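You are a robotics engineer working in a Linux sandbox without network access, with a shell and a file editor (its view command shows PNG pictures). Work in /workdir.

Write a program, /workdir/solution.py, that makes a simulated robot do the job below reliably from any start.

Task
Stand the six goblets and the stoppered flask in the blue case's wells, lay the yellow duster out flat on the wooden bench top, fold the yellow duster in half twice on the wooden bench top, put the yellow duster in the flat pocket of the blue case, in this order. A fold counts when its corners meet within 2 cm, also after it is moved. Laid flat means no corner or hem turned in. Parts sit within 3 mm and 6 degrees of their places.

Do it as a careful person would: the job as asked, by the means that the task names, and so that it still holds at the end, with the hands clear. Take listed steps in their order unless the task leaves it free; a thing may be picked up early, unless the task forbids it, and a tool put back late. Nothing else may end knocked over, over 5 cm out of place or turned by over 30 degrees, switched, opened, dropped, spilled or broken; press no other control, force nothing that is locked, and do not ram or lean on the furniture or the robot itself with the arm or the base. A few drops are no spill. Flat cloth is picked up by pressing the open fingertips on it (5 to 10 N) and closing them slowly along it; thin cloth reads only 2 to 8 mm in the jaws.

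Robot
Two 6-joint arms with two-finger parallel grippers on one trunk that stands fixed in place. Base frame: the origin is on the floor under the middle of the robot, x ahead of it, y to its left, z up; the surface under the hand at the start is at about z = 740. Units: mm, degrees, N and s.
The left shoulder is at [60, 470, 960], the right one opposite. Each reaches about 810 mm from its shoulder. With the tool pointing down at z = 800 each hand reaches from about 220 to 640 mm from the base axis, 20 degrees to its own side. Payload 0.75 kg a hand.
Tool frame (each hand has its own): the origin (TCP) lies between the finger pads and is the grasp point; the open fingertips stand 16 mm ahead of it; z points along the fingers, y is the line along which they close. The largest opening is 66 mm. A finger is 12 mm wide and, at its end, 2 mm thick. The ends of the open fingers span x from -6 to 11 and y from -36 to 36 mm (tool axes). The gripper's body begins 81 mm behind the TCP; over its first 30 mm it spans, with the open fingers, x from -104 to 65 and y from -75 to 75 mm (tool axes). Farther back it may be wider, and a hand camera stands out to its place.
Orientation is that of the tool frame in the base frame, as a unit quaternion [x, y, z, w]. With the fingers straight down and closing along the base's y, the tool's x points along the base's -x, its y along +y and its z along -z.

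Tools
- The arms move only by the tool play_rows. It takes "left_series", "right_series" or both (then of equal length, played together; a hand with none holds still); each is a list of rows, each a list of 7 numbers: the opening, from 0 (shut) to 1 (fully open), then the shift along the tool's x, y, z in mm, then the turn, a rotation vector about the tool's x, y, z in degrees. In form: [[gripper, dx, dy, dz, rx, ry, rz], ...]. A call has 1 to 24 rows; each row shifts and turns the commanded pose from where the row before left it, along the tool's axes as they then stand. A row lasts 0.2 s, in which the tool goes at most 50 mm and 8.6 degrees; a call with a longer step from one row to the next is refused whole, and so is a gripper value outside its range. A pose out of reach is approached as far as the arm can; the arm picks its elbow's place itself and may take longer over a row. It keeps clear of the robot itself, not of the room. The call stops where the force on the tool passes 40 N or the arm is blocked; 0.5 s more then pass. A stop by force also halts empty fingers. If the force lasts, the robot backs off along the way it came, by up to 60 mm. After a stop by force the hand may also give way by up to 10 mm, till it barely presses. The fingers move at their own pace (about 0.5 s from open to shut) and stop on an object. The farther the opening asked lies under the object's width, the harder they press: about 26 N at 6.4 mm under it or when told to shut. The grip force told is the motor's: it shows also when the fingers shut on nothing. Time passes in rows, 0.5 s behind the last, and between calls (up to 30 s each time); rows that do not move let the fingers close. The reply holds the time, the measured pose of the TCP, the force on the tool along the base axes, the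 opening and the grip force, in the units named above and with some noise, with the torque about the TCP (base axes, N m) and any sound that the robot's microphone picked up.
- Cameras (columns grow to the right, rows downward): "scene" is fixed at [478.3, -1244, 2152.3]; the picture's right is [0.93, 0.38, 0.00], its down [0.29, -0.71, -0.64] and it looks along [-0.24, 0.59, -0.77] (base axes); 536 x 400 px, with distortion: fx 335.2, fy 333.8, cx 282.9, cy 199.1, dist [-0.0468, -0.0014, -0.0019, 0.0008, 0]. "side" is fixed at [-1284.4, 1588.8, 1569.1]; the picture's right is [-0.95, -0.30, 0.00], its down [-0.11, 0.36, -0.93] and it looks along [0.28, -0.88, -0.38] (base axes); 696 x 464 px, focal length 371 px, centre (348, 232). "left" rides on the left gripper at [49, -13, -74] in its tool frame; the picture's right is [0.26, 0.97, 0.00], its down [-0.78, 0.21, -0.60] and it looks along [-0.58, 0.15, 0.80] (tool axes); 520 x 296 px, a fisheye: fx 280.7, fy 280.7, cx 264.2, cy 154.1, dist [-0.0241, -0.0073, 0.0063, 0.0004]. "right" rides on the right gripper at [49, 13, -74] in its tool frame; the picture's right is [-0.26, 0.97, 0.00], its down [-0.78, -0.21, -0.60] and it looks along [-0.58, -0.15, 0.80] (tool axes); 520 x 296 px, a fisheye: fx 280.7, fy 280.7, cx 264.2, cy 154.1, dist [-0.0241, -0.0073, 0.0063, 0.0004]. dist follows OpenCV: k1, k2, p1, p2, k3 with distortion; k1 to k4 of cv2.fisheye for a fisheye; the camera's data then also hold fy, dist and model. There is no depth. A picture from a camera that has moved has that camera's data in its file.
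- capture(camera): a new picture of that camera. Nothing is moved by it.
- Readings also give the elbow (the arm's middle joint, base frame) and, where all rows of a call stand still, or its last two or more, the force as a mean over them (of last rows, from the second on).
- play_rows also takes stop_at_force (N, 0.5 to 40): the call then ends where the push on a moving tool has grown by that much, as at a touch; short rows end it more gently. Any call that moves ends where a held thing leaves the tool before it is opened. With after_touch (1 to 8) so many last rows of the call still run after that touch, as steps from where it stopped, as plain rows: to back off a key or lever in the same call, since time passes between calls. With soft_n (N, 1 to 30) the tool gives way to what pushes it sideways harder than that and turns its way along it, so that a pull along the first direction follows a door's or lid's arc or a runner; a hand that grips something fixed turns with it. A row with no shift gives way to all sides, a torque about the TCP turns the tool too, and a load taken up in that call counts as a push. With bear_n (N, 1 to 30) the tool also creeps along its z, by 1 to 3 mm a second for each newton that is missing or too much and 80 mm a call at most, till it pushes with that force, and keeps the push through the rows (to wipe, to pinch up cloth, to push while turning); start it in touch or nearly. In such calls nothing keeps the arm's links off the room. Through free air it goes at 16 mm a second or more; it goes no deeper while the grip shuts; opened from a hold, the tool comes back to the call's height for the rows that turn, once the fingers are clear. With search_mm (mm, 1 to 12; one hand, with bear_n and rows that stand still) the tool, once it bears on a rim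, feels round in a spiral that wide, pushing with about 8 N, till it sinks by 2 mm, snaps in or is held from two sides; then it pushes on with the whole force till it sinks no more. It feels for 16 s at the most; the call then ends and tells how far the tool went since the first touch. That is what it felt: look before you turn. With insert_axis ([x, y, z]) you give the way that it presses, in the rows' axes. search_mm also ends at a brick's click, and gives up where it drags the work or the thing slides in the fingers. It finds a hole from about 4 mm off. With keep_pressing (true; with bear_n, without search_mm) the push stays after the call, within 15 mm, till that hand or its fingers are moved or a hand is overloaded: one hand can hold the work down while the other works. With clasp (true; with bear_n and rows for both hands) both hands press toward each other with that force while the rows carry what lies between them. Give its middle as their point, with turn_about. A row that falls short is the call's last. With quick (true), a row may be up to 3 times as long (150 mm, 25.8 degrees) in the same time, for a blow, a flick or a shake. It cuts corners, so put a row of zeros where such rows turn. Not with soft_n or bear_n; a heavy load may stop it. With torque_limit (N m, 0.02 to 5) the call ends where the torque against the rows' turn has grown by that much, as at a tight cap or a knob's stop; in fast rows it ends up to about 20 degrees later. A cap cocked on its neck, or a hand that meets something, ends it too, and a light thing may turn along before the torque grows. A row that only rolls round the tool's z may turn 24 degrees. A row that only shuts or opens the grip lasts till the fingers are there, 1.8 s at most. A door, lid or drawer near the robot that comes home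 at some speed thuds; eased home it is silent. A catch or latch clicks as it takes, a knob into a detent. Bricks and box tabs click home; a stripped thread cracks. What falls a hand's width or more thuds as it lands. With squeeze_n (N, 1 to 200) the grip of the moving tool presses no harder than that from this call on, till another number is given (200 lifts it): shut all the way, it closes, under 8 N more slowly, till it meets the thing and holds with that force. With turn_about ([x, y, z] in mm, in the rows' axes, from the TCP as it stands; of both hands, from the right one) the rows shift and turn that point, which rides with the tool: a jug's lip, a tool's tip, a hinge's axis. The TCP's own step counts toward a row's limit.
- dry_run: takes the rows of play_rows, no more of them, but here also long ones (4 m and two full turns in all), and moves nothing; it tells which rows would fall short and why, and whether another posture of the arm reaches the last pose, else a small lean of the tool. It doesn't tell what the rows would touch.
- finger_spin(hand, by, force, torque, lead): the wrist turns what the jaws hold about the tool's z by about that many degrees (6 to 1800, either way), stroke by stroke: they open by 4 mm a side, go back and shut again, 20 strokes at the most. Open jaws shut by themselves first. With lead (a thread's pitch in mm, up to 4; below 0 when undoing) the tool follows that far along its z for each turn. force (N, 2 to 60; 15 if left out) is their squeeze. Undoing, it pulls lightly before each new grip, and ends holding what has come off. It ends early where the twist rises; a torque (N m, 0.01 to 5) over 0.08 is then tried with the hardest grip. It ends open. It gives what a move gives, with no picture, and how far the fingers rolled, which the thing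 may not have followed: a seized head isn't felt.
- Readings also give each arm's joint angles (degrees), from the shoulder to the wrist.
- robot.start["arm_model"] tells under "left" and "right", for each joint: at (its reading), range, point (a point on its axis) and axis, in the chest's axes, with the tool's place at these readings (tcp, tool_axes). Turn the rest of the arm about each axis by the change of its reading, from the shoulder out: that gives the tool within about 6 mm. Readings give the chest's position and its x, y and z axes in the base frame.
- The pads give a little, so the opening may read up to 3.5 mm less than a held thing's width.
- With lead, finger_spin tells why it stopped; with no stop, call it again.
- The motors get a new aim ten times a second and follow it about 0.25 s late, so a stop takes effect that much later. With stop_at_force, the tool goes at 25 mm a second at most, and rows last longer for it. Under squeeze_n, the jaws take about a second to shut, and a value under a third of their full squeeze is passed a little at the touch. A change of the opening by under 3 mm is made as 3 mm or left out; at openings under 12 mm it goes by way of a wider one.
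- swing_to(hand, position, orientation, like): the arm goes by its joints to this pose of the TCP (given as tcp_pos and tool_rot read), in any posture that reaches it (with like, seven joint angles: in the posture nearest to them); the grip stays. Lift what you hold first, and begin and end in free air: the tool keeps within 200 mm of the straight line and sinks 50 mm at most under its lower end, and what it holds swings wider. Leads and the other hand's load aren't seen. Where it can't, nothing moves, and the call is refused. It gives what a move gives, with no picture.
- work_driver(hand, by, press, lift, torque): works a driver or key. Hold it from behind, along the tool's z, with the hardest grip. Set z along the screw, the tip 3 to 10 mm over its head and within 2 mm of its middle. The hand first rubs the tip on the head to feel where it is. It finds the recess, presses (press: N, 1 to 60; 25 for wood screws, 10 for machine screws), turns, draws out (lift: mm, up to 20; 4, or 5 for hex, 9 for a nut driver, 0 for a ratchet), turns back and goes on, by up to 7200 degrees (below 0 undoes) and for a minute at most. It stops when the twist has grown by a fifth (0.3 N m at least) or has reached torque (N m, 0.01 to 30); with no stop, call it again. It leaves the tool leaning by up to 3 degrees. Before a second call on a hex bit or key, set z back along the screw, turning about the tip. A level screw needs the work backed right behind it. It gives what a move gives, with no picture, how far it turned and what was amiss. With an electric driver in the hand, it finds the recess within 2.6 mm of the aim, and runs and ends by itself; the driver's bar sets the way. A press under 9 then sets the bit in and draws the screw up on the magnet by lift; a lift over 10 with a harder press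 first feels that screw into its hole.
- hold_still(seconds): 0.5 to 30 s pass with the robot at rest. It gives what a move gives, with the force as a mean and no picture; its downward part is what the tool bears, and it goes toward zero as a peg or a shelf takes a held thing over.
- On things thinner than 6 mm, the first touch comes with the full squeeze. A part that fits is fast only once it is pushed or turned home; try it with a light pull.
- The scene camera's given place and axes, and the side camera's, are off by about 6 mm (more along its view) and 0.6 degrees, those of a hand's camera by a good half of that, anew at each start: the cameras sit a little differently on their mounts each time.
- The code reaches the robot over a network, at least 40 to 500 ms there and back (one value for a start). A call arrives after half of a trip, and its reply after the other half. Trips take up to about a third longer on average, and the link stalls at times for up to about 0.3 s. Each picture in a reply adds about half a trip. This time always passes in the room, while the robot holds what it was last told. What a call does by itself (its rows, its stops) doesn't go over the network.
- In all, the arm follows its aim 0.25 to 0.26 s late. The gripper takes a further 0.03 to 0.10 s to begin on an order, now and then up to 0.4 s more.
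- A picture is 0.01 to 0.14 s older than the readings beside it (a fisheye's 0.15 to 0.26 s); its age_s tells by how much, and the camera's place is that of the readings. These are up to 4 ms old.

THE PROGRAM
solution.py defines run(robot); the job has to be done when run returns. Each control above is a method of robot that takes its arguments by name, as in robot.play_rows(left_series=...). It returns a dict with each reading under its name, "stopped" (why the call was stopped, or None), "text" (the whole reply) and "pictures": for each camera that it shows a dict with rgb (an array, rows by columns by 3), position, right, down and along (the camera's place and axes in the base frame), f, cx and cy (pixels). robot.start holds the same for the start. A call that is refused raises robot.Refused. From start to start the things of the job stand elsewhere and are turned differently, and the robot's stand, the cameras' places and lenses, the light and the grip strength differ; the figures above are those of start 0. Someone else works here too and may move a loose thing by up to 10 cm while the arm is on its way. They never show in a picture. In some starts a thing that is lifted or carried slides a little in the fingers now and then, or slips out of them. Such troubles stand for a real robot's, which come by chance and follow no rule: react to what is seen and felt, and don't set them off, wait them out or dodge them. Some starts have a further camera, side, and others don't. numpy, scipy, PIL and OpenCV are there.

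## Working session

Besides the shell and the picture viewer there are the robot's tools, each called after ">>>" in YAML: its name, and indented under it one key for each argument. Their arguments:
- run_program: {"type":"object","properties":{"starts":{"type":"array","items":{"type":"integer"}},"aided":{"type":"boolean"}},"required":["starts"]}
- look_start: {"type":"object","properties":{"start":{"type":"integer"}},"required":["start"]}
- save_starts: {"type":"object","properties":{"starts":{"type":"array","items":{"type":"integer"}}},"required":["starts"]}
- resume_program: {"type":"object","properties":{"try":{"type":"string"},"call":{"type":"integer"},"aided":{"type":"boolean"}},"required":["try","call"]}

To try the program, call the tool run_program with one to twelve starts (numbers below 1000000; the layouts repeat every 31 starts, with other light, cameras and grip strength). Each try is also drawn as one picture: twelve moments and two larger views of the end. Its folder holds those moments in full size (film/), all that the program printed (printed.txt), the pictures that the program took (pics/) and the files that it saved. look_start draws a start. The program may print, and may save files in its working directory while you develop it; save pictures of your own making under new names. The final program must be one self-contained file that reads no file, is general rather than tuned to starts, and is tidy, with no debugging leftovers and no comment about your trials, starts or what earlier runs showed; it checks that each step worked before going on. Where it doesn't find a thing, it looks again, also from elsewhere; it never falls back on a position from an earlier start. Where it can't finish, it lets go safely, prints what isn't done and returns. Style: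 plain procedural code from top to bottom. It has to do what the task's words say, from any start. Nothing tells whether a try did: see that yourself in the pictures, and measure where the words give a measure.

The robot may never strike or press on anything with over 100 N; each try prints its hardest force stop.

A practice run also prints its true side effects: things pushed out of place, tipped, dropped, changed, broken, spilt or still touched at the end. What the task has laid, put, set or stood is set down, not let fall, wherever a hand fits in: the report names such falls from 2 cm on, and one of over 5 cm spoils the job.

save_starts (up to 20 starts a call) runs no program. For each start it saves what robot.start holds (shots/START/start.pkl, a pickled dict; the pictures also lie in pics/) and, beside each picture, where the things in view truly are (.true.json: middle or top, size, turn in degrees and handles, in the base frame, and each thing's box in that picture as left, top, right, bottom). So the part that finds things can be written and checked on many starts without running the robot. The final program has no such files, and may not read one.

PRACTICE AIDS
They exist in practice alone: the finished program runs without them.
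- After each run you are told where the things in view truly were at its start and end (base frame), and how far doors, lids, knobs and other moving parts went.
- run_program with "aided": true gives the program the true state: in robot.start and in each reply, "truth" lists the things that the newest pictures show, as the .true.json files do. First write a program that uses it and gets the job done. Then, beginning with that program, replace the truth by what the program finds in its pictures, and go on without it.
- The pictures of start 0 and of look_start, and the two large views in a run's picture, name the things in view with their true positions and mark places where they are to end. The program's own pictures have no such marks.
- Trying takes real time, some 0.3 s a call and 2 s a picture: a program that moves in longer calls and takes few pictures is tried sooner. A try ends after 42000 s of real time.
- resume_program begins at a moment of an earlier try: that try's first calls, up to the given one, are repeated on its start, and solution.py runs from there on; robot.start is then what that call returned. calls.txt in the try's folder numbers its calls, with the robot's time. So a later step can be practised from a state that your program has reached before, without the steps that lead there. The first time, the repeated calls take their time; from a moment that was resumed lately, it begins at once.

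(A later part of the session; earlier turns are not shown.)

```bash
cd /workdir && cat src/h_set.py && cat src/t_gob1.py
```

```text
# ---------------------------------------------------------------- moving the goblets, the flask and its stopper

# For each kind: heights at which it is held, the point of the fingers that holds it, the opening before and after.
HOLDS = dict(goblet=((47, 52), (3, 0, 0), 54, 42), flask=((104,), (3, 0, 2), 50, 38), stopper=((19,), (4, 0, 11), 42, 32))
RODS = dict(goblet=[(0, 60, 17)], flask=[(0, 66, 25.5), (66, 107, 12.5)], stopper=[(0, 24, 11), (24, 39, 6)])


def rods_of(things):
    block = carry(WORLD["case"], [*BLOCK, BOARD])
    return [(block, block + 14 * UP, 19)] + [(carry(thing["T"], a * UP), carry(thing["T"], b * UP), radius)
                                             for thing in things for a, b, radius in RODS[thing["kind"]]]


def is_upright(T):
    return T[2, 2] > 0.95


def tidied(T):
    """The same pose of a turned thing, with its y axis level."""
    if is_upright(T):
        return pose(T[:3, 3])
    return pose(T[:3, 3], turn(2, heading(T[:3, 2])) @ turn(1, np.degrees(np.arccos(T[2, 2]))))


def grips_on(thing):
    """Ways to hold a thing: poses of the tool in its frame."""
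    heights, pad = HOLDS[thing["kind"]][:2]
    angles = [(0, tilt) for tilt in range(0, 56, 5)]
    if not is_upright(thing["T"]):
        angles = [(yaw, tilt) for yaw in (0, 180) for tilt in range(-130, 131, 5)
                  if (thing["T"][:3, :3] @ aimed(yaw, tilt))[2, 2] < -0.6]
    return [pose(height * UP - aimed(*both) @ pad, aimed(*both)) for height in heights for both in angles]


def backed_off(T):
    """The pose from which the hand looks at what it is about to take at T."""
    return shifted(T, 22 * UP - 38 * T[:3, 2])


def ease(T):
    """From 0 down: how much the right arm is cramped or twisted at T."""
    q = true_joints("right", T, np.array([0, 0, 0, 0, 90, 0]))
    wrist = T[:3, 3] - LINKS[5, 2] * T[:3, 2] - shoulder("right")
    return -max(250 - length(wrist[:2]), 0) / 15 - abs(q[3]) / 60 - abs(q[5]) / 60 - max(25 - q[4], 0) / 4


def best_turn(T, grip, turns, width, rods):
    """For a thing at T that may be turned about the vertical: the best pose of the tool, and its merit."""
    best = (-np.inf, None)
    for angle in turns:
        at = nudged(T, np.r_[0, 0, 0, 0, 0, angle]) @ grip
        poses = at, backed_off(at), shifted(at, 55 * UP), shifted(at, 5 * toward(bearing("right", at[:3, 3])) - 4 * UP)
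        if all(reachable("right", P) for P in poses) and ease(at) + 12 > best[0]:
            room = clearance("right", at, width, rods)
            if room > 2 and min(clearance("right", P, width, rods) for P in poses[1:3]) > 3:
                best = max(best, (min(room, 12) + ease(at), at), key=lambda entry: entry[0])
    return best


ANY_TURN = range(-180, 180, 12)


def plan_transfer(candidates, goal, things):
    """Which of these things to bring to the goal, and how: (thing, grip, pose to take it, pose to leave it)."""
    best, placings = (-np.inf, None), {}
    for thing in candidates:
        _, _, before, after = HOLDS[thing["kind"]]
        rods = rods_of([other for other in things if other is not thing])
        for grip in grips_on(thing):
            if grip.tobytes() not in placings:
                placings[grip.tobytes()] = best_turn(goal, grip, ANY_TURN, after, rods)
            merit, leave = placings[grip.tobytes()]
            merit -= 5 * (1 + grip[2, 2]) + length((thing["T"] - goal)[:2, 3]) / 200
            if merit + 12 > best[0]:
                more, take = best_turn(thing["T"], grip, ANY_TURN if is_upright(thing["T"]) else [0], before, rods)
                if merit + more > best[0]:
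                    best = (merit + more, (thing, grip, take, leave))
    dev_print("plan", round(best[0], 1), best[1] and [(T[:3, 3].round(), round(heading(T[:2, 1]) - 90), round(np.degrees(np.arccos(-T[2, 2])))) for T in best[1][2:]])  #DEV
    return best[1]


def load_points(kind, grip):
    """Points on a held thing, in the tool frame."""
    ring = np.array([toward(a) for a in range(0, 360, 30)])
    return carry(inverse(grip), np.vstack([h * UP + r * ring for h, r, _ in SHAPES[kind][1::2]]))


def travel(T, rods, load=None, speed=26.0):
    """Bring the right hand to T: up, across and down, as low as it and its load stay clear."""
    start, width = tool("right"), max(ARM["right"]["width"], ARM["right"]["grip"])
    goal = true_joints("right", T, np.array([0, 0, 0, 0, 90, 0]))

    def room(q):
        P = true_tool("right", q)
        points = carry(P, np.vstack([FINGERTIP] + ([] if load is None else [load])))
        return min(clearance("right", P, width, rods), case_distance(points).min(), points[:, 2].min() - BENCH,
                   *[rod_distance(points, *rod).min() for rod in rods])

    lowest = min(start[2, 3], T[2, 3])
    for height in lowest + np.array([0, 20, 35, 50, 65, 80, 100, 125, 150, 180, 220]):
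        first, last = (raised("right", P, max(height - P[2, 3], 0)) if height > P[2, 3] else P for P in (start, T))
        up = joint_path("right", line(start, first, 16))
        down = joint_path("right", [T] + line(T, last, 16), goal)
        if up is None or down is None:
            continue
        across = joint_path("right", line(first, last, speed), up[-1])
        if across is None or np.abs(across[-1] - down[-1]).max() > 1:
            across = joint_line("right", down[-1], up[-1])
        if min(room(q) for q in up[-1:] + across) > 7 and min(room(q) for q in up[1:] + down[2:] + up[-1:]) > 1:
            dev_print("travel at", round(height), "rows", len(up), len(across), len(down))  #DEV
            return follow({"right": up * (first is not start) + across + down[-2::-1] * (last is not T)}, rest=1)
    raise GiveUp("the right hand finds no clear way")


def survey_set():
    """Look over board and case; returns the pictures."""
    views = []
    for x, y, yaw, distance in ((-20, -190, 0, 370), (70, -215, 55, 330), (60, -40, 25, 300)):
        spot = carry(WORLD["case"], [x, y, RIM])
        poses = [viewing_pose("right", spot, yaw, tilt, distance) for tilt in range(-15, 45, 5)]
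        T = next((T for T in poses if reachable("right", T) and ease(T) > -4), poses[-1])
        go("right", T, grip=FULL, rest=2)
        views.append(look("right"))
        views[-1]["tag"] = "set"  #DEV
    return views


def well_pose(well):
    return pose(carry(WORLD["case"], [*well, WELL_FLOOR]))


def find_seated(views):
    """The things that stand in wells, each with how far it is off its place (mm) and leans (degrees)."""
    things = []
    for kind, well in [("goblet", well) for well in GOBLET_WELLS] + [("flask", FLASK_WELL)]:
        T, share = fit_thing(views, kind, shifted(well_pose(well), UP), (2, 2, 2.5, 5, 5, 1), 7.0)
        if share > 0.33:
            things.append(dict(kind=kind, T=T, share=share, well=well, lean=np.degrees(np.arccos(T[2, 2])),
                               off=length(middle_of(kind, T) - middle_of(kind, well_pose(well)))))
        dev_print("  well", well, round(share, 2), share > 0.33 and (gap(T, well_pose(well)).round(1)))  #DEV
    leave_out(views, things)
    return things


def take(thing, grip, at, others):
    """Look at a thing from close by and take it; returns the pose of the tool in its frame, or None."""
    kind, rods = thing["kind"], rods_of(others)
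    ARM["right"]["grip"] = HOLDS[kind][2]
    travel(backed_off(at), rods + rods_of([thing])[1:])
    play({"right": still_rows("right", 1)})
    view = snap("right")
    view["tag"] = "take"  #DEV
    leave_out([view], [other for other in others if length(other["T"][:3, 3] - view["T"][:3, 3]) < length(thing["T"][:3, 3] - view["T"][:3, 3])])
    T, share = fit_thing([view], kind, thing["T"], UPRIGHT[:2] + (1, 0.5, 0.5, 0.5) if is_upright(thing["T"]) else LOOSE, 6.0)
    dev_print("take", kind, gap(T, thing["T"]).round(1), round(share, 2)); view["things"] = [dict(kind=kind, T=T)]  #DEV
    if share < 0.4:
        return None
    at = tidied(T) @ inverse(thing["T"]) @ at
    why = move("right", at, speed=12, rest=1)
    dev_print(" at", gap(tool("right"), at).round(1))  #DEV
    if length(gap(tool("right"), at)[:3]) > 1.5 and not why:
        why = move("right", at, rest=1)
    grip = inverse(tool("right")) @ T
    grip[1, 3] -= middle_of(kind, grip)[1]
    if not why:
        set_grip("right", 0)
    dev_print(" shut", ARM["right"]["width"], gap(tool("right"), at).round(1))  #DEV
    return inverse(grip) if not why and ARM["right"]["width"] > 15 else None


def see_held(kind, grip, others):
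    """Look at the held thing over the case; returns the grip as it is now, and how the arm's model is off."""
    view = snap("right")
    modelled = view["T"]
    hand = modelled @ inverse(mount("right"))
    T, share = fit_thing([view], kind, hand @ inverse(grip), (2, 2, 3, 4, 4, 4), 5.0)
    view["hidden"] = thing_shadow(view, others + [dict(kind=kind, T=T)]) | finger_shadow(view)
    seen, _, fits = track_case(view, modelled, 4 * POSE_NOISE)
    dev_print("held", gap(T, hand @ inverse(grip)).round(1), round(share, 2), "case", gap(seen, modelled).round(1), fits); view["things"] = [dict(kind=kind, T=T)]; view["tag"] = "held"; view["seen"] = seen  #DEV
    return (inverse(T) @ hand if share > 0.3 else None), (seen @ inverse(modelled) if fits > 15 else np.eye(4))


def upright_at(spot, grip):
    """The tool's pose, turned as little as need be, that holds the thing upright with its foot at a spot."""
    R = (tool("right") @ inverse(grip))[:3, :3]
    return pose(spot, spin(np.degrees(np.cross(R[:, 2], UP))) @ R) @ grip


def foot_of(grip):
    return (tool("right") @ inverse(grip))[:3, 3]
def main(robot):
    if not dev_resume(robot):
        wake_up(robot)
        park("left"); calibrate("right"); dev_mark("calr")
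    for well in GOBLET_WELLS:
        views = survey_set()
        seated = find_seated(views)
        things = [dict(t, T=tidied(t["T"])) for t in find_standing(views)] + seated
        goal = well_pose(well)
        plan = plan_transfer([t for t in things if t["kind"] == "goblet" and "well" not in t], goal, things)
        if plan is None:
            break
        thing, grip, at, leave = plan
        others = [t for t in things if t is not thing]
        grip = take(thing, grip, at, others)
        if grip is None:
            break
        travel(shifted(leave, 22 * UP), rods_of(others), load_points("goblet", grip))
        grip, off = see_held("goblet", grip, others)
        spot = carry(inverse(off), goal[:3, 3])
        for h in (15, 12, 10):
            move("right", upright_at(spot + h * UP, grip), rest=1)
            dev_print(" over", h, (foot_of(grip) - spot).round(1))
        grip, off = see_held("goblet", grip, others)
        spot = carry(inverse(off), goal[:3, 3]); dev_print(" over", (foot_of(grip) - spot).round(1))
        axis = (tool("right")[:3, :3].T @ -UP).tolist()
        play({"right": still_rows("right", 10)}, bear_n=3, insert_axis=axis)
        dev_print(" borne", (foot_of(grip) - spot).round(1), ARM["right"]["force"])
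        if (foot_of(grip) - spot)[2] > 3:
            play({"right": still_rows("right", 4)}, bear_n=8, insert_axis=axis, search_mm=3)
            dev_print(" searched", (foot_of(grip) - spot).round(1), ARM["right"]["force"], DEV["calls"][-1][3][:260].replace("\n", " "))
        see_held("goblet", grip, others)
        set_grip("right", 42)
        move("right", shifted(tool("right"), 60 * UP), speed=14)
        anchor("right")
    find_seated(survey_set())
```

```bash
cd /workdir && cat src/b_see.py
```

```text
# ---------------------------------------------------------------- pictures

def told_camera(picture):
    u, _, vt = np.linalg.svd(np.array([picture["right"], picture["down"], picture["along"]]).T)
    return pose(picture["position"], u @ vt)


def project(view, points, T=None):
    """Pixels of world points in a hand camera's picture."""
    T = view["T"] if T is None else T
    c = (np.asarray(points, float) - T[:3, 3]) @ T[:3, :3]
    r = np.hypot(c[..., 0], c[..., 1]) + 1e-9
    a = np.arctan2(r, c[..., 2])
    k, a2 = view["dist"], np.minimum(a * a, 2.0)
    scale = a * (1 + a2 * (k[0] + a2 * (k[1] + a2 * (k[2] + a2 * k[3])))) / r
    return np.stack([view["f"] * scale * c[..., 0] + view["cx"], view["fy"] * scale * c[..., 1] + view["cy"]], -1)


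def rays(view, pixels):
    """World directions of pixels."""
    pixels = np.asarray(pixels, float)
    x, y = (pixels[..., 0] - view["cx"]) / view["f"], (pixels[..., 1] - view["cy"]) / view["fy"]
    d = np.hypot(x, y) + 1e-9
    a, k = d, view["dist"]
    for _ in range(5):
        a2 = a * a
        a = d / (1 + a2 * (k[0] + a2 * (k[1] + a2 * (k[2] + a2 * k[3]))))
    return np.stack([np.sin(a) * x / d, np.sin(a) * y / d, np.cos(a)], -1) @ view["T"][:3, :3].T


def on_level(view, pixels, z):
    """Where the rays of pixels meet the height z."""
    d, eye = rays(view, pixels), view["T"][:3, 3]
    return eye + d * ((z - eye[2]) / np.minimum(d[..., 2], -1e-3))[..., None]


def sample(image, pixels, outside=0.0):
    flat = np.asarray(pixels, np.float32).reshape(-1, 2)
    count = len(flat)
    grid = np.resize(flat, (count // 1024 + 1, 1024, 2))
    got = cv2.remap(image, grid[..., 0], grid[..., 1], cv2.INTER_LINEAR,
                    borderMode=cv2.BORDER_CONSTANT, borderValue=(outside,) * 4)
    return got.reshape(-1, *image.shape[2:])[:count].reshape(*np.shape(pixels)[:-1], *image.shape[2:])


def level_grid(x0, x1, y0, y1, z, step):
    x, y = np.meshgrid(np.arange(x0, x1, step), np.arange(y0, y1, step), indexing="ij")
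    return np.stack([x, y, np.full(x.shape, float(z))], -1)


def chroma(colour):
    c = np.asarray(colour, float) + 8
    return c / c.sum(-1, keepdims=True)


def disk(radius):
    return cv2.getStructuringElement(cv2.MORPH_ELLIPSE, (2 * radius + 1,) * 2)


def grown(mask, radius):
    return cv2.dilate(mask.astype(np.uint8), disk(radius)) > 0


def finger_mask(views):
    """The pixels that the open fingers cover: those that stay dark and grey from picture to picture."""
    smooth = np.array([cv2.GaussianBlur(view["image"], (0, 0), 1.0) for view in views])
    top, low = smooth.max(-1), smooth.min(-1)
    dull = np.mean((top < 150) & (top - low < 14 + 0.18 * top), axis=0) > 0.7
    _, labels = cv2.connectedComponents(cv2.morphologyEx(dull.astype(np.uint8), cv2.MORPH_OPEN, disk(2)))
    mask = np.zeros(labels.shape, np.uint8)
    for label in np.argsort(-np.bincount(labels.ravel())[1:])[:2] + 1:
        cv2.drawContours(mask, cv2.findContours((labels == label).astype(np.uint8), cv2.RETR_EXTERNAL,
                                                cv2.CHAIN_APPROX_SIMPLE)[0], -1, 1, -1)
    return grown(cv2.morphologyEx(mask, cv2.MORPH_CLOSE, disk(22)), 5)


def snap(hand):
    """A picture from the hand's camera, placed by the arm model."""
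    view = dict(WORLD["robot"].capture(camera=hand)["pictures"][hand])
    arm = ARM[hand]
    q = joints_for(hand, told_camera(view) @ inverse(arm["mount"]), arm["q"])
    if q is None or np.abs(q - arm["q"]).max() > 3:
        q = arm["q"]
    view.update(hand=hand, q=q, width=arm["width"], image=view["rgb"].astype(np.float32),
                T=camera_model(hand, q)[0], fixed=False)
    dev_view(view)  #DEV
    return view


# ---------------------------------------------------------------- the case as a landmark

# The case's frame: origin under its middle, x from the pocket to the wells.
GOBLET_WELLS = [(118, 72), (60, 72), (60, 24), (118, -72), (60, -24), (60, -72)]
FLASK_WELL = (118, 0)
SHADES = dict(rim=(85, 100, 160), wall=(25, 25, 50), red=(195, 65, 85), shade=(110, 35, 50),
              felt=(65, 130, 95), trim=(190, 150, 100), wood=(160, 122, 88))


def case_edges(eye):
    """The edges of case and board seen from `eye`: points, tangents, normals, colours on both sides."""
    parts = []

    def add(points, tangents, normals, inner, outer):
        parts.append([np.broadcast_to(np.asarray(v, float), points.shape)
                      for v in (points, tangents, normals, SHADES[inner], SHADES[outer])])

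    def straight(a, b, normal, inner, outer, visible=True):
        if visible:
            points = np.linspace(a, b, int(length(np.subtract(b, a)) / 7))[1:-1]
            add(points, unit(np.subtract(b, a)), normal, inner, outer)

    height = max(eye[2] - RIM, 1.0)
    for s in (-1, 1):
        out, n = (eye[1] * s - 100) / height, (0, s, 0)
        straight((-155, 100 * s, RIM), (155, 100 * s, RIM), n, "rim",
                 "wall" if out > 0.1 else "felt" if s < 0 else "wood", not 0 < out < 0.1)
        straight((-151, 96 * s, RIM), (30, 96 * s, RIM), n, "wall" if out < -0.1 else "red", "rim",
                 not -0.12 < out < -0.02)
        straight((30, 96 * s, RIM), (151, 96 * s, RIM), n, "red", "rim", out > -0.15)
        out, n = (eye[0] * s - 155) / height, (s, 0, 0)
        straight((155 * s, -100, RIM), (155 * s, 100, RIM), n, "rim", "wall" if out > 0.1 else "wood",
                 out > 0.1 or out < (-0.5 if s > 0 else 0))
        straight((151 * s, -96, RIM), (151 * s, 96, RIM), n, "wall" if out < -0.1 and s < 0 else "red", "rim",
                 out > -0.3 if s > 0 else not -0.12 < out < -0.02)
        straight((159 * s, -287.3, BOARD), (159 * s, -120, BOARD), n, "felt", "trim")
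    straight((30, -96, INSERT), (30, 96, INSERT), (1, 0, 0), "shade", "red", eye[0] < 10)
    straight((-155, -100, BOARD), (155, -100, BOARD), (0, 1, 0), "felt", "wall", (-eye[1] - 100) / height > 0.15)
    straight((-159, -287.3, BOARD), (159, -287.3, BOARD), (0, 1, 0), "trim", "felt")
    ring = np.array([toward(a) for a in range(0, 360, 20)])
    for (x, y), radius in [(well, 15.05) for well in GOBLET_WELLS] + [(FLASK_WELL, 23.2)]:
        add((x, y, INSERT) + radius * ring, np.cross(UP, ring), ring, "shade", "red")
    return [np.concatenate(column) for column in zip(*parts)]


def edge_normals(view, T, points, tangents, normals):
    """Pixels of edge points, and the edges' normals in the picture."""
    at = project(view, points, T)
    along = unit(project(view, points + tangents, T) - at)
    n = np.stack([-along[:, 1], along[:, 0]], 1)
    return at, n * np.sign(((project(view, points + normals, T) - at) * n).sum(1))[:, None]


def profiles(image, at, n, offsets):
    """The picture along lines across an edge."""
    along = np.stack([n[:, 1], -n[:, 0]], 1)[:, None]
    pixels = at[:, None] + offsets[None, :, None] * n[:, None]
    return sum(sample(image, pixels + k * along) for k in (-1, 0, 1)) / 3


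def best_steps(slope, merit, offsets):
    """For each profile the place of its best peak of slope, and that peak's merit."""
    peak = np.zeros(slope.shape, bool)
    peak[:, 1:-1] = (slope[:, 1:-1] >= slope[:, :-2]) & (slope[:, 1:-1] > slope[:, 2:])
    merit = np.where(peak, merit, 0)
    rows, j = np.arange(len(slope)), np.clip(merit.argmax(1), 1, len(offsets) - 2)
    a, b, c = slope[rows, j - 1], slope[rows, j], slope[rows, j + 1]
    return offsets[j] + 0.25 * (a - c) / np.minimum(a - 2 * b + c, -1e-6), merit[rows, j]


def inside(view, pixels, margin=3):
    rows, columns = view["rgb"].shape[:2]
    return np.all((pixels > margin) & (pixels < np.array([columns, rows]) - 1 - margin), -1)


def find_case_edges(view, T, reach):
    """Look for the case's edges within `reach` pixels of where a camera at T (case frame) sees them."""
    points, tangents, normals, inner, outer = case_edges(T[:3, 3])
    at, n = edge_normals(view, T, points, tangents, normals)
    use = inside(view, at)
    if "hidden" in view:
        use &= sample(np.float32(view["hidden"]), at) == 0
    points, at, n, inner, outer = points[use], at[use], n[use], inner[use], outer[use]
    if not len(points):
        return points, at, n
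    offsets = np.arange(-reach - 2, reach + 2.1, 0.5)
    colours = profiles(view["image"], at, n, offsets)
    slope = 2 * gaussian_filter1d((colours * unit(outer - inner)[:, None]).sum(-1), 1.3, axis=1, order=1)[:, 4:-4]
    wrong = 0
    for seen, shade in ((colours[:, :-8], inner), (colours[:, 8:], outer)):
        thin = (shade == SHADES["rim"]).all(1) | (shade == SHADES["trim"]).all(1)
        off = np.linalg.norm(chroma(seen) - chroma(shade)[:, None], axis=-1)
        wrong = np.maximum(wrong, np.where(thin, 0.4, 1.0)[:, None] * off / 0.15)
    shift, merit = best_steps(slope, slope * np.exp(-wrong ** 2) * (wrong < 1), offsets[4:-4])
    good = merit > 2.5
    return points[good], (at + shift[:, None] * n)[good], n[good]


def pixel_slopes(view, T, points, n):
    """How far edge points move along their normals for each nudge of the camera."""
    at = project(view, points, T)
    return np.stack([((project(view, points, nudged(T, 0.01 * e)) - at) * n).sum(1) / 0.01 for e in np.eye(6)], 1)


def track_case(view, guess, doubt):
    """The camera's pose from the case's edges, starting at `guess`; with its weight and the edges that fit."""
    to_case, prior = inverse(WORLD["case"]), np.linalg.inv(doubt)
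    spread = 5 * np.sqrt(np.trace(doubt[3:, 3:])) + 1.2 * np.sqrt(np.trace(doubt[:3, :3]))
    T, H, fits = guess, np.zeros((6, 6)), 0
    for reach in [r for r in (22, 14, 8) if r < 3 * spread] + [5, 3, 2]:
        points, found, n = find_case_edges(view, to_case @ T, reach)
        if len(points) < 15:
            return guess, np.zeros((6, 6)), 0
        points, scale = carry(WORLD["case"], points), max(0.4, reach / 6)
        J = pixel_slopes(view, T, points, n)
        for _ in range(5):
            miss = ((found - project(view, points, T)) * n).sum(1)
            w = 1 / (1 + (miss / scale) ** 2) / (1.5 * scale) ** 2
            H = J.T @ (w[:, None] * J)
            T = nudged(T, np.linalg.solve(H + prior, J.T @ (w * miss) + prior @ gap(guess, T)))
        fits = int((np.abs(miss) < 0.5).sum())
        if reach == 2 and fits < 0.55 * len(points):
            fits = 0
    return T, H, fits


def match_case(view):
    """Rough pose of the case as this picture shows it, or None."""
    step = 5.0
    grid = level_grid(100, 850, -600, 600, 770, step)
    r, g, b = np.moveaxis(sample(view["image"], project(view, grid)), -1, 0)
    lit = np.maximum(np.maximum(r, g), b) > 95
    red = np.where((r > 1.7 * g) & (r > 1.4 * b) & (b > 0.9 * g) & lit, 1.0, -0.7 * lit).astype(np.float32)
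    green = ((g > 1.25 * r) & (g > 1.05 * b) & (g > 50)).astype(np.float32)
    patch, best = level_grid(-330, 331, -330, 331, 0, step), (0, None)
    for yaw in range(-180, 180, 4):
        x, y, _ = np.moveaxis(patch @ turn(2, yaw), -1, 0)
        lining = (np.abs(x) < 151) & (np.abs(y) < 96)
        border = (np.abs(x) < 185) & (np.abs(y) < 130) & ~lining
        felt = (np.abs(x) < 159) & (y < -100) & (y > -287)
        score = sum(cv2.filter2D(layer, -1, kernel.astype(np.float32), borderType=cv2.BORDER_CONSTANT)
                    for layer, kernel in ((red, lining), (-np.maximum(red, 0), border), (0.5 * green, felt)))
        at = np.unravel_index(score.argmax(), score.shape)
        if score[at] > best[0]:
            best = (score[at], pose([*grid[at][:2], 0], turn(2, yaw)))
    return best[1] if best[0] > 1200 else None


POSE_NOISE = np.diag(np.array([0.6, 0.6, 0.7, 0.12, 0.12, 0.12]) ** 2)


def fix_view(view, guess=None):
    """Correct a picture's pose by the case, if it shows, and learn the arm's errors from it."""
    hand = view["hand"]
    C, J = camera_model(hand, view["q"])
    T, H, fits = track_case(view, C if guess is None else guess, J @ ARM[hand]["doubt"] @ J.T + 3 * POSE_NOISE)
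    view.update(T=C, fixed=fits >= (40 if len(ARM[hand]["sightings"]) > 3 else 120))
    if view["fixed"]:
        view["T"] = T
        if fits >= 90:
            weight = np.linalg.inv(np.linalg.inv(H + 1e-6 * np.eye(6)) + POSE_NOISE)
            ARM[hand]["sightings"] = (ARM[hand]["sightings"] + [(view["q"], T, weight)])
            fit_errors(hand)
    dev_print("view", view.get("id"), hand, "fits", fits, "off", gap(T, C).round(1))  #DEV
    return view


def look(hand):
    return fix_view(snap(hand))


def viewing_pose(hand, target, yaw, tilt, distance):
    """The tool's pose that shows `target` in the open upper middle of its camera's picture."""
    R = aimed(yaw, tilt)
    sight = R @ unit([-0.40, 0.10 * SIDE[hand], 0.91])
    return pose(np.asarray(target) - distance * sight - R @ ARM[hand]["mount"][:3, 3], R)


def park(hand):
    go(hand, pose([300, 430 * SIDE[hand], 1010], aimed(0)))


def recentre(hand):
    """Move the case, and all seen by it, so that this arm's base stands where it is told."""
    arm = ARM[hand]
    level = np.array([1, 1, 0, 0, 0, 0]) * arm["errors"][:6]
    level[5] = arm["errors"][5] - SIDE[hand] * arm["errors"][6]
    back = inverse(base_error(hand, level))
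    WORLD["case"] = back @ WORLD["case"]
    arm["sightings"] = [(q, back @ T, weight) for q, T, weight in arm["sightings"]]
    arm["errors"][[0, 1, 5, 6]] = 0
    fit_errors(hand)


def calibrate(hand):
    """Find the case and look at it from several sides, to learn how this arm's readings are off."""
    for y in (0, 150, -150, 300, -300):
        spot = [450, y, RIM] if "case" not in WORLD else carry(WORLD["case"], [0, y / 3, RIM])
        T = viewing_pose(hand, spot, bearing(hand, spot) * 0.6, 10, 340)
        if not reachable(hand, T):
            continue
        go(hand, T, grip=FULL, rest=1)
        view = snap(hand)
        seen = match_case(view)
        if seen is None:
            continue
        known = "case" in WORLD
        WORLD.setdefault("case", seen)
        if fix_view(view, WORLD["case"] @ inverse(seen) @ view["T"])["fixed"]:
            break
        if not known:
            del WORLD["case"]
    else:
        raise GiveUp("the blue case was not found")
    middle, views = carry(WORLD["case"], [20, -20, RIM]), [view]
    for swing, tilt, distance in ((-30, 10, 300), (-55, -5, 260), (-10, 30, 260), (25, 25, 330),
                                  (60, 5, 280), (15, -8, 230), (-5, 5, 360)):
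        for more in (0, 8, 16, 24, 32):
            T = viewing_pose(hand, middle, bearing(hand, middle) - SIDE[hand] * swing, tilt + more, distance)
            if T[2, 3] > 915 and reachable(hand, T):
                go(hand, T, rest=1)
                views.append(look(hand))
                break
    if len(ARM[hand]["sightings"]) < 4:
        raise GiveUp("the %s camera does not make out the case" % hand)
    ARM[hand]["fingers"] = finger_mask(views)
    if not ARM[OTHER[hand]]["sightings"]:
        recentre(hand)
```

```bash
cd /workdir && cat src/g_set_see.py && cat src/c_room.py
```

```text
# ---------------------------------------------------------------- seeing the goblets, the flask and its stopper

# Each thing's outline from foot to top: height, radius, and 1 where the band from there on is brass.
SHAPES = dict(
    goblet=np.array([(0, 0, 1), (0, 14.9, 1), (3.5, 14.9, 1), (6.5, 7.5, 1), (10, 4.2, 1), (14, 3.8, 1), (20, 5, 1),
                     (23, 4.2, 1), (27, 7.5, 0), (29.5, 12, 0), (35, 15.2, 0), (45, 16.4, 0), (60, 16.9, 1), (60, 0, 1)]),
    flask=np.array([(0, 0, 0), (0, 22.5, 0), (20, 24.3, 0), (40, 25.4, 0), (50, 24.5, 0), (58, 22, 0), (65, 18, 0),
                    (72, 13, 0), (78, 10.3, 0), (90, 9.6, 0), (102, 10, 1), (104, 12.3, 1), (107, 12.3, 1), (107, 0, 1)]),
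    stopper=np.array([(0, 0, 1), (0, 5.3, 1), (3, 6.6, 1), (12, 6.7, 1), (12, 11, 1), (23, 11, 1), (24.5, 6.5, 1),
                      (27, 4.8, 1), (31, 5.6, 1), (35, 3.8, 1), (39.3, 0, 1)]))
HEIGHT = {kind: shape[-1, 0] for kind, shape in SHAPES.items()}
RADIUS = {kind: shape[:, 1].max() for kind, shape in SHAPES.items()}
WELL_FLOOR = 768.0
BLOCK = (115, -243)              # the stopper's wooden block, in the case's frame


def brassiness(view):
    """1 where a pixel shows brass or a glint on it, else 0; nan where the fingers may be."""
    if "brass" not in view:
        r, g, b = np.moveaxis(cv2.GaussianBlur(view["image"], (0, 0), 0.6) + 6, -1, 0)
        golden = np.clip((np.log(g / b) - 0.5 * np.log(r / g) - 0.31) / 0.25, 0, 1) * np.clip((r - 62) / 25, 0, 1)
        _, labels, sizes, _ = cv2.connectedComponentsWithStats(np.uint8((b > 160) & (b > 0.87 * np.maximum(r, g))))
        paper = grown((sizes[labels, 4] > 900) & (labels > 0), 1)
        glint = np.clip((g - 172) / 20, 0, 1) * np.clip((1.16 - r / g) / 0.04, 0, 1) * ~paper
        view["brass"] = np.where(finger_shadow(view), np.nan, np.maximum(golden, glint) * (r > 0.95 * g)).astype(np.float32)
    return view["brass"]


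def paint(mask, view, points):
    """Mark what a convex body covers in a picture."""
    pixels = np.clip(project(view, points), -2000, 2000)
    cv2.fillConvexPoly(mask, cv2.convexHull(np.rint(pixels).astype(np.int32)), 1)


def finger_shadow(view):
    mask = np.zeros(view["rgb"].shape[:2], np.uint8)
    if view["width"] < FULL - 3:
        points = finger_points(view["width"])
        for side in (points[:, 1] > 0, points[:, 1] < 0):
            paint(mask, view, carry(view["T"] @ inverse(mount(view["hand"])), points[side]))
    return grown(mask, 3) | ARM[view["hand"]]["fingers"]


def thing_shadow(view, things):
    """The pixels that these things cover."""
    mask = np.zeros(view["rgb"].shape[:2], np.uint8)
    ring = np.array([toward(a) for a in range(0, 360, 20)])
    for thing in things:
        rings = [carry(thing["T"], h * UP + (r + 1.5) * ring) for h, r, _ in SHAPES[thing["kind"]]]
        for lower, upper in zip(rings, rings[1:]):
            paint(mask, view, np.vstack([lower, upper]))
    return grown(mask, 2)


def thing_edges(kind, eye):
    """A thing's outline and mouth as seen from `eye` (its own frame): points, tangents, normals, brass or not."""
    h, r, brass = SHAPES[kind].T
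    dh, dr, off, side = np.diff(h), np.diff(r), np.hypot(eye[0], eye[1]) + 1e-6, np.arctan2(eye[1], eye[0])
    found = []
    for i in range(len(dh)):
        steps = int(np.hypot(dh[i], dr[i]) / 2 + 1)
        for t in (np.arange(steps) + 0.5) / steps if dh[i] > 0 else ():
            hi, ri = h[i] + t * dh[i], r[i] + t * dr[i]
            cosine = (ri + dr[i] / dh[i] * (eye[2] - hi)) / off
            if abs(cosine) < 1:
                found += [(hi, ri, s * np.arccos(cosine), dr[i], 0, dh[i], brass[i]) for s in (-1, 1)]
        if i and dh[i - 1] * dr[i] < dr[i - 1] * dh[i]:
            angles = np.linspace(0, 2 * np.pi, int(np.pi * r[i]), endpoint=False)
            below, above = (dh[k] * (off * np.cos(angles) - r[i]) > dr[k] * (eye[2] - h[i]) for k in (i - 1, i))
            edge = (below != above) | (above & (brass[i] > brass[i - 1]))
            found += [(h[i], r[i], a, 0, 1, 0, brass[i] if up else brass[i - 1]) for a, up in zip(angles[edge], above[edge])]
    hi, ri, angle, outward, round_, upward, golden = np.array(found).T
    normals = np.stack([np.cos(angle + side), np.sin(angle + side), 0 * angle], 1)
    points = ri[:, None] * normals + hi[:, None] * UP
    tangents = unit(outward[:, None] * normals + round_[:, None] * np.cross(UP, normals) + upward[:, None] * UP)
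    reach = np.r_[-np.arange(1, 45, 1.5), np.arange(1, 45, 1.5)]
    ray = (points + 0.7 * normals)[:, None] + reach[:, None] * unit(eye - points)[:, None]
    hit = np.hypot(ray[..., 0], ray[..., 1]) < np.interp(ray[..., 2], h, r, left=-1, right=-1)
    alike = brass[np.clip(np.searchsorted(h, ray[..., 2]) - 1, 0, None)] == golden[:, None]
    first_behind = np.argmax(hit & (reach < 0), axis=1)
    rows = np.arange(len(points))
    seen = ~np.any(hit & (reach > 0), axis=1) & ~(hit & alike)[rows, first_behind]
    return points[seen], tangents[seen], normals[seen], golden[seen] > 0


def edges_in_view(view, kind, T):
    """A thing's edge points (its own frame), their pixels, their normals in the picture, and which are brass."""
    camera = inverse(T) @ view["T"]
    points, tangents, normals, golden = thing_edges(kind, camera[:3, 3])
    return (points, *edge_normals(view, camera, points, tangents, normals), golden)


def pixels_a_mm(view, point):
    return view["f"] / length(view["T"][:3, 3] - point)


def find_thing_edges(view, kind, T, reach):
    """Look for a thing's edges within `reach` mm: points, where they show, normals, weights; how many should show."""
    points, at, n, golden = edges_in_view(view, kind, T)
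    brass = brassiness(view)
    use = ~np.isnan(sample(brass, at + 2 * n, np.nan) + sample(brass, at - 2 * n, np.nan))
    points, at, n, golden = points[use], at[use], n[use], golden[use]
    if not len(points):
        return points, at, n, np.zeros(0), 0
    reach = np.ceil(max(reach * pixels_a_mm(view, middle_of(kind, T)), 2))
    offsets = np.arange(-reach - 2, reach + 2.1, 0.5)
    colours = profiles(view["image"], at, n, offsets)
    gold = np.nan_to_num(profiles(brass, at, n, offsets), nan=0.5)
    slope, true_slope = (2 * np.linalg.norm(gaussian_filter1d(c, 1.3, axis=1, order=1), axis=-1)[:, 4:-4]
                         for c in (colours, colours ** 2))
    inner, outer = colours[:, :-8].max(-1), colours[:, 8:].max(-1)
    likely = np.where(golden[:, None], np.maximum(gold[:, :-8], gold[:, 2:-6]) - gold[:, 8:] - 0.3,
                      np.clip((outer - inner) / 30, 0, 0.7) * (inner < 125) * (gold[:, :-8] < 0.5))
    shift, merit = best_steps(true_slope, np.sqrt(slope) * np.maximum(likely, 0), offsets[4:-4])
    good = merit > 0.5
    return points[good], (at + shift[:, None] * n)[good], n[good], np.where(golden, 1.0, 0.3)[good], np.where(golden, 1.0, 0.3).sum()


def middle_of(kind, T):
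    return carry(T, HEIGHT[kind] / 2 * UP)


def fit_thing(views, kind, guess, spread, reach=4.0):
    """Fit a thing's pose to its edges, within `spread` (mm, degrees) of a guess; with the share of edges that fit."""
    centre = pose(HEIGHT[kind] / 2 * UP)
    prior, M, share = np.diag(np.asarray(spread, float) ** -2), guess @ centre, 0.0
    for within in [mm for mm in (reach, reach / 2) if mm > 1.6] + [1.5, 1.0]:
        edges = [(view, *find_thing_edges(view, kind, M @ inverse(centre), within)) for view in views]
        expected = sum(edge[-1] for edge in edges)
        edges = [(view, points - centre[:3, 3], *rest) for view, points, *rest in edges if len(points)]
        if expected < 12 or not edges:
            return guess, 0.0

        def misses(pose_):
            return np.concatenate([((found - project(view, carry(pose_, points))) * n).sum(1) / pixels_a_mm(view, M[:3, 3])
                                   for view, points, found, n, _, _ in edges])

        weights = np.concatenate([edge[4] for edge in edges])
        pixel = np.concatenate([np.full(len(points), 1 / pixels_a_mm(view, M[:3, 3])) for view, points, *_ in edges])
        J = np.stack([(misses(M) - misses(nudged(M, 0.01 * e))) / 0.01 for e in np.eye(6)], 1)
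        scale = np.maximum(0.25 + 0.3 * pixel, within / 3.5)
        for _ in range(6):
            miss = misses(M)
            w = weights / (1 + (miss / scale) ** 2) / (2 * scale) ** 2
            M = nudged(M, np.linalg.solve(J.T @ (w[:, None] * J) + prior, J.T @ (w * miss) + prior @ gap(guess @ centre, M)))
        share = float(weights[np.abs(misses(M)) < 0.4 + 0.6 * pixel].sum() / expected)
    return M @ inverse(centre), share


def support(spot):
    """The height of what lies under a spot."""
    x, y, _ = carry(inverse(WORLD["case"]), [spot[0], spot[1], 0])
    if abs(x) < 155 and abs(y) < 100:
        return POCKET if x < 30 else INSERT
    return BOARD if abs(x) < 166 and -294 < y < 108 else BENCH


def standing(spot, level=None):
    return pose([spot[0], spot[1], support(spot) if level is None else level])


UPRIGHT = (5, 5, 0.3, 0.3, 0.3, 0.3)


def brass_spots(views, level, radius):
    """The places on a level where all pictures show a patch of brass that wide, the best first."""
    grid = carry(WORLD["case"], level_grid(-215, 290, -430, 110, level, 2.0))
    seen = np.array([sample(brassiness(view), project(view, grid), np.nan) for view in views])
    total, count = np.nansum(seen, axis=0), np.float32((~np.isnan(seen)).sum(0))
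    inner, outer = (cv2.filter2D(total, -1, kernel) / (cv2.filter2D(count, -1, kernel) + 0.3 * kernel.sum())
                    for kernel in (np.float32(disk(int(r / 2))) for r in (radius, 1.7 * radius)))
    score, spots = inner - outer, []
    while score.max() > 0.12 and len(spots) < 14:
        spots.append(grid[np.unravel_index(score.argmax(), score.shape)])
        score[np.linalg.norm(grid - spots[-1], axis=-1) < 22] = 0
    return spots


def leave_out(views, things):
    """From now on, pay no heed to the pixels of these things in the pictures."""
    for view in views:
        view["brass"] = np.where(thing_shadow(view, things), np.nan, brassiness(view)).astype(np.float32)


def resting_poses(kind, spot):
    """The ways a thing can lie, or the stopper stand, with its brass about a spot."""
    level = support(spot)
    rests = dict(goblet=[(88, 8, 15.2)], stopper=[(90, 19, 11), (117, 19, 11)])[kind]
    poses = [pose([spot[0], spot[1], level + height], turn(2, yaw) @ turn(1, tilt)) @ pose(-along * UP)
             for tilt, along, height in rests for yaw in range(0, 360, 15)]
    if kind == "stopper":
        in_block = length((spot - carry(WORLD["case"], [*BLOCK, 0]))[:2]) < 12
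        poses.append(standing(spot, level + 2 * in_block))
    return poses


def match_thing(views, kind, poses, reach=12.0):
    """Of these poses, shifted along the bench, the one whose brass outline suits the pictures best."""
    shifts = level_grid(-reach, reach + 1, -reach, reach + 1, 0, 1.5).reshape(-1, 3)
    best = (0.0, None)
    for T in poses:
        total, count = np.zeros(len(shifts)), np.zeros(len(shifts))
        for view in views:
            _, at, n, golden = edges_in_view(view, kind, T)
            middle = middle_of(kind, T)
            moved = at[golden] + (project(view, middle + shifts) - project(view, middle))[:, None]
            step = max(1.4 * pixels_a_mm(view, middle), 1.5) * n[golden]
            brass = brassiness(view)
            contrast = sample(brass, moved - step, np.nan) - sample(brass, moved + step, np.nan)
            total += np.nansum(contrast, axis=1)
            count += (~np.isnan(contrast)).sum(1)
        score = total / (count + 8)
        best = max(best, (score.max(), shifted(T, shifts[score.argmax()])), key=lambda entry: entry[0])
    return best


def find_standing(views):
    """The goblets and the flask that stand outside the wells."""
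    things = []
    for kind, level, radius in (("goblet", BOARD + 56, 16), ("flask", BOARD + 103, 12)):
        for spot in brass_spots(views, level, radius):
            T, share = fit_thing(views, kind, standing(spot), UPRIGHT, 7.0)
            dev_print(" ", kind, spot.round(), T[:3, 3].round(1), round(share, 2))  #DEV
            if share > 0.33 and all(length((T - other["T"])[:2, 3]) > 25 for other in things):
                things.append(dict(kind=kind, T=T, share=share))
        leave_out(views, things)
    return things


LOOSE = (5, 5, 1.5, 6, 6, 10)


def fit_resting(views, kind, spot, reach=12.0):
    """The pose of a stopper, or of a goblet on its side, about a spot; with the share of its edges that fit."""
    score, T = match_thing(views, kind, resting_poses(kind, spot), reach)
    if T is None:
        return None, 0.0
    T = shifted(T, (support(middle_of(kind, T)) - support(spot)) * UP)
    T, share = fit_thing(views, kind, T, UPRIGHT if T[2, 2] > 0.9 else LOOSE)
    dev_print("  resting", kind, spot.round(), round(score, 2), middle_of(kind, T).round(1), T[:3, 2].round(2).tolist(), round(share, 2))  #DEV
    return T, (share + score) / 2


def find_resting(views, kinds):
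    """The stopper and the goblets that lie about, as far as these kinds are looked for."""
    things = []
    for spot in brass_spots(views, BOARD + 8, 10)[:6]:
        share, kind, T = max(((fit[1], kind, fit[0]) for kind in kinds for fit in [fit_resting(views, kind, spot)]),
                             key=lambda entry: entry[0])
        if share > 0.4:
            things.append(dict(kind=kind, T=T, share=share))
            leave_out(views, things[-1:])
    return things


# ---------------------------------------------------------------- keeping clear

FINGERTIP = np.array([4.0, 0.0, TIP])


def box_shell(low, high, step=9.0):
    axes = [np.linspace(a, b, int(np.ceil((b - a) / step)) + 1) for a, b in zip(low, high)]
    grid = np.stack(np.meshgrid(*axes, indexing="ij"), -1).reshape(-1, 3)
    return grid[np.any((grid == low) | (grid == high), axis=1)]


def gripper_body(hand):
    """Points on the rail, the camera, the bracket opposite it and the wrist, in the tool frame."""
    camera_y = -13 * SIDE[hand]
    return np.vstack([box_shell((-36, -76, -100), (26, 76, -76), 12),
                      box_shell((20, camera_y - 13, -98), (65, camera_y + 13, -73)),
                      box_shell((-110, -24, -140), (-36, 24, -92), 13),
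                      box_shell((-38, -22, -225), (20, 22, -100), 22)])


BODY = {hand: gripper_body(hand) for hand in SIDE}


def finger_points(width):
    """Points on both fingers at an opening, in the tool frame."""
    points = []
    for back in (0, 4, 8, 13, 19, 26, 34, 43, 53, 64, 76, 90):
        for x in np.linspace(max(-0.44 * back, -31), min(8 + 0.25 * back, 27), 3 if back < 15 else 5):
            for y in (0.06 * back, min(2 + 0.38 * back, 27)):
                points += [(x, s * (width / 2 + y), TIP - back) for s in (-1, 1)]
    return np.array(points)


def box_distance(points, low, high):
    out = np.maximum(np.subtract(low, points), np.subtract(points, high))
    return np.linalg.norm(np.maximum(out, 0), axis=-1) + np.minimum(out.max(-1), 0)


def rod_distance(points, a, b, radius):
    """Distance from a cylinder with the axis from a to b."""
    axis, offset = unit(np.subtract(b, a)), points - np.asarray(a)
    along = offset @ axis
    out = np.stack([np.linalg.norm(offset - along[:, None] * axis, axis=1) - radius,
                    np.maximum(-along, along - length(np.subtract(b, a)))], 1)
    return np.linalg.norm(np.maximum(out, 0), axis=1) + np.minimum(out.max(1), 0)


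def case_distance(points):
    """Distance from the board, the case's walls, its insert and the room behind it where the leaflet leans."""
    p = carry(inverse(WORLD["case"]), points)
    boxes = [((-165, -293, 700), (165, 107, BOARD)), ((-155, -100, 700), (155, 100, POCKET)),
             ((30, -100, 700), (155, 100, INSERT)), ((-155, -100, 700), (-151, 100, RIM)),
             ((151, -100, 700), (155, 100, RIM)), ((-155, -100, 700), (155, -96, RIM)),
             ((-155, 96, 700), (155, 100, RIM))]
    leaflet = np.maximum(200 + 0.45 * (p[:, 2] - BENCH) - p[:, 0], np.abs(p[:, 1] + 93) - 225)
    return np.min([box_distance(p, low, high) for low, high in boxes] + [leaflet], axis=0)


def clearance(hand, T, width, rods=None):
    """How far the gripper at T stays from the case and from the things (rods) that stand about."""
    body = carry(T, BODY[hand])
    points = np.vstack([carry(T, finger_points(width)), body])
    low = points[points[:, 2] < 960]
    room = body[:, 2].min() - BENCH
    if len(low):
        room = min([room, case_distance(low).min()]
                   + [rod_distance(low, *rod).min() for rod in (WORLD.get("rods", []) if rods is None else rods)])
    return float(room)
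```

```bash
cd /workdir && cat src/z_dev.py src/t_lib.py && cat build.sh lg.sh && cat v/sh.py
```

```text
# ---------------------------------------------------------------- development harness
import pickle, time, traceback
DEV = dict(views=[], calls=[], lines=[], n=0)
RESUME = None
np.set_printoptions(linewidth=200, suppress=True, precision=1)


class Spy:
    def __init__(self, robot):
        self._r, self.start, self.Refused = robot, robot.start, robot.Refused
        DEV["truth"] = robot.start.get("truth"); DEV["clock"] = robot.start.get("clock")

    def __getattr__(self, name):
        def call(**k):
            DEV["n"] += 1
            r = getattr(self._r, name)(**k)
            DEV["truth"] = r.get("truth")
            for t in dev_truth("blue presentation case"): WORLD.setdefault("true_case", np.r_[t["centre"][:2], 0])
            DEV["clock"] = r.get("clock", DEV.get("clock"))
            DEV["calls"].append((DEV["n"], name, {a: b for a, b in k.items() if "series" not in a}, r["text"], r.get("truth")))
            return r
        return call


def dev_print(*a):
    DEV["lines"].append("[%d %.0fs] " % (DEV["n"], DEV.get("clock") or 0) + " ".join(str(x) for x in a))


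def dev_view(view):
    view["id"] = len(DEV["views"]); view["call"] = DEV["n"]; view["truth"] = DEV.get("truth")
    view["tools"] = {h: tool(h) for h in ARM}; view["mount"] = mount(view["hand"]); view["case"] = WORLD.get("case")
    DEV["views"].append(view)


def dev_truth(name):
    return [t for t in DEV.get("truth") or [] if t["name"] == name]


def dev_map():
    """truth frame -> program frame"""
    return WORLD["case"] @ pose(-WORLD["true_case"])


def dev_cloth():
    t = dev_truth("yellow duster")
    if not t:
        dev_scene(); t = dev_truth("yellow duster")
    if not t:
        return None
    return carry(dev_map(), t[0]["own_corners"])


def dev_report(tag):
    t = dev_truth("yellow duster")
    if t:
        c = dev_cloth()
        dev_print(tag, "open", t[0]["lies_open"], "top", t[0]["top_z"], "corners", c.round().tolist(),
                  "sides", [round(length(c[i] - c[(i + 1) % 4])) for i in range(4)], {k: v for k, v in t[0].items() if k not in ("name", "centre", "corners", "top_z", "own_corners", "lies_open", "box")})


def dev_mark(name):
    dev_print("MARK", name, "call", DEV["n"])
    pickle.dump((DEV["n"], ARM, {k: v for k, v in WORLD.items() if k not in ("robot", "views")}), open("mark_%s.pkl" % name, "wb"))


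def dev_resume(robot):
    if not RESUME:
        return False
    import base64
    DEV["n"], arm, world = pickle.loads(base64.b64decode(RESUME))
    for h in ARM: ARM[h].update(arm[h])
    WORLD.update(world); WORLD["robot"] = robot
    if "left_tcp_pos" in robot.start: take_readings(robot.start)
    return True


def dev_scene():
    WORLD["robot"].capture(camera="scene")


def dev_save():
    for v in DEV["views"]:
        for k in [k for k, x in v.items() if k != "rgb" and isinstance(x, np.ndarray) and x.size > 20000]:
            del v[k]
    pickle.dump(dict(views=DEV["views"], calls=DEV["calls"], arm=ARM, world={k: v for k, v in WORLD.items() if k != "robot"},
                     extra=DEV.get("extra"), shown=DEV.get("shown")), open("log.pkl", "wb"))
    open("log.txt", "w").write("\n".join(DEV["lines"]) + "\n")


def run(robot):
    t = time.time()
    try:
        main(Spy(robot))
    except Exception:
        dev_print(traceback.format_exc()); print(traceback.format_exc()[-600:])
    dev_print("real time", round(time.time() - t))
    dev_save()


def dev_draw(shape, flat, views, truth=None, centre=None):
    c = np.rint(centre if centre is not None else (shape["middle"] if shape else np.array([450, 250])))
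    G = level_grid(c[0] - 200, c[0] + 200, c[1] - 200, c[1] + 200, BENCH + 1, 1.0)[::-1, ::-1]
    im = np.zeros((400, 400, 3), np.float32); done = np.zeros((400, 400), bool)
    for v in views:
        v.setdefault("image", v["rgb"].astype(np.float32))
        px = project(v, G); ok = sample((~ARM[v["hand"]]["fingers"]).astype(np.float32), px) > 0.99
        im[ok & ~done] = sample(v["image"], px)[ok & ~done]; done |= ok
    im = im.astype(np.uint8).copy()
    P = lambda p: (int(round(c[1] + 199 - p[1])), int(round(c[0] + 199 - p[0])))
    if shape:
        for p, d in zip(shape["outline"][::3], shape["doubtful"][::3]): cv2.circle(im, P(p), 0, (255, 0, 0) if d else (0, 0, 255), -1)
        for k in shape["corners"]:
            cv2.line(im, P(k["at"]), P(k["at"] + 20 * k["inward"]), (255, 0, 255), 1)
            cv2.putText(im, "%d %.1f %.1f %d/%d" % (k["angle"], k["blunt"], k["rough"], *k["runs"]), (min(max(P(k["at"])[0] - 50, 0), 280), P(k["at"] - 14 * k["inward"])[1] + 4), 0, 0.36, (0, 0, 0), 1, cv2.LINE_AA)
    if truth is not None:
        for i, p in enumerate(truth):
            cv2.circle(im, P(p), 4, (0, 160, 0) if p[2] < 745 else (255, 0, 0), 1); cv2.putText(im, str(i), (P(p)[0] + 4, P(p)[1] - 4), 0, 0.4, (0, 110, 0), 1)
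    return im


def dev_shape(shape, flat, tag="map"):
    views = [v for v in DEV["views"][DEV.get("mapped", 0):] if v["width"] > 60 and v["T"][2, 3] > 950][-5:] if tag == "map" else DEV["views"][-1:]
    DEV["mapped"] = len(DEV["views"])
    t = dev_truth("yellow duster")
    v = DEV["views"][-1]; v["tag"] = tag; v["group"] = [w["id"] for w in views]
    DEV.setdefault("shown", {})[v["id"]] = dev_draw(shape, flat, views, dev_cloth() if t and "true_case" in WORLD else None)
    dev_print(tag, "view", v["id"], "n", len(views), "area", shape and shape["area"], "open", t and t[0]["lies_open"])


def dev_begin(robot):
    if not dev_resume(robot):
        wake_up(robot)
        park("left"); calibrate("right"); park("right"); calibrate("left")
        anchor("left"); dev_mark("cal")


def show_corner(c):
    return "%s q%.2f" % (c["tip"].round(), cornerness(c))


BENT_BACK = np.array([0, 0, 0, 0, -40, 0])


def swing(hand, T, near=None, **options):
    q = true_joints(hand, T, ARM[hand]["q"] if near is None else near)
    if q is None:
        raise GiveUp("swing out of reach")
    why = follow({hand: joint_line(hand, q)}, rest=2, **options)
    dev_print("swing", hand, q.round(), ARM[hand]["q"].round(), "miss", gap(tool(hand), T).round(1))


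def truth_now(tag):
    dev_scene(); dev_report(tag)
    return dev_cloth()
#!/bin/bash
# build.sh TESTFILE [MARK.pkl] : development build
cd /workdir; cat src/[a-s]_*.py src/z_dev.py src/t_lib.py src/$1.py > solution.py
if [ -n "$2" ]; then echo "RESUME = '$(base64 -w0 $2)'" >> solution.py; python3 -c "import pickle;print('call',pickle.load(open('$2','rb'))[0])"; fi
python3 -c "import solution"
#!/bin/bash
grep -v "view [0-9]* \(left\|right\)" runs/$1/log.txt | sed 's/array//g; s/ {}//; s/\.0\([],]\)/\1/g; s/  */ /g' | cut -c1-${2:-200}
# sh.py RUN cols scale tags/ids : views with the fitted things (and the wells) drawn in
from t1 import *
d=setup(sys.argv[1]); sel=[]
for p in sys.argv[4].split(','):
    if '~' in p: a,b=p.split('~'); sel+=d['views'][int(a or 0):(int(b) if b else None)]
    elif p.lstrip('-').isdigit(): sel.append(d['views'][int(p)])
    else: sel+=[v for v in d['views'] if v.get('tag')==p]
sel=sorted(sel,key=lambda v:v['id'])[int(sys.argv[5]) if len(sys.argv)>5 else 0:][:int(sys.argv[6]) if len(sys.argv)>6 else 12]
ims=[]
for v in sel:
    im=draw(v,v.get('things',[]),2)
    if 'seen' in v:
        P=case_edges(carry(inverse(v['case']),v['seen'][:3,3]))[0]
        for p in project(v,carry(v['case'],P),v['seen']): cv2.circle(im,tuple(np.clip(np.rint((p+.5)*2-.5),-99,9999).astype(int)),1,(0,255,0),-1)
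    ims.append(im)
montage(ims,int(sys.argv[2]),'/workdir/v/a.png',float(sys.argv[3])/2,["%d c%d %s"%(v['id'],v['call'],v.get('tag','')) for v in sel])
```

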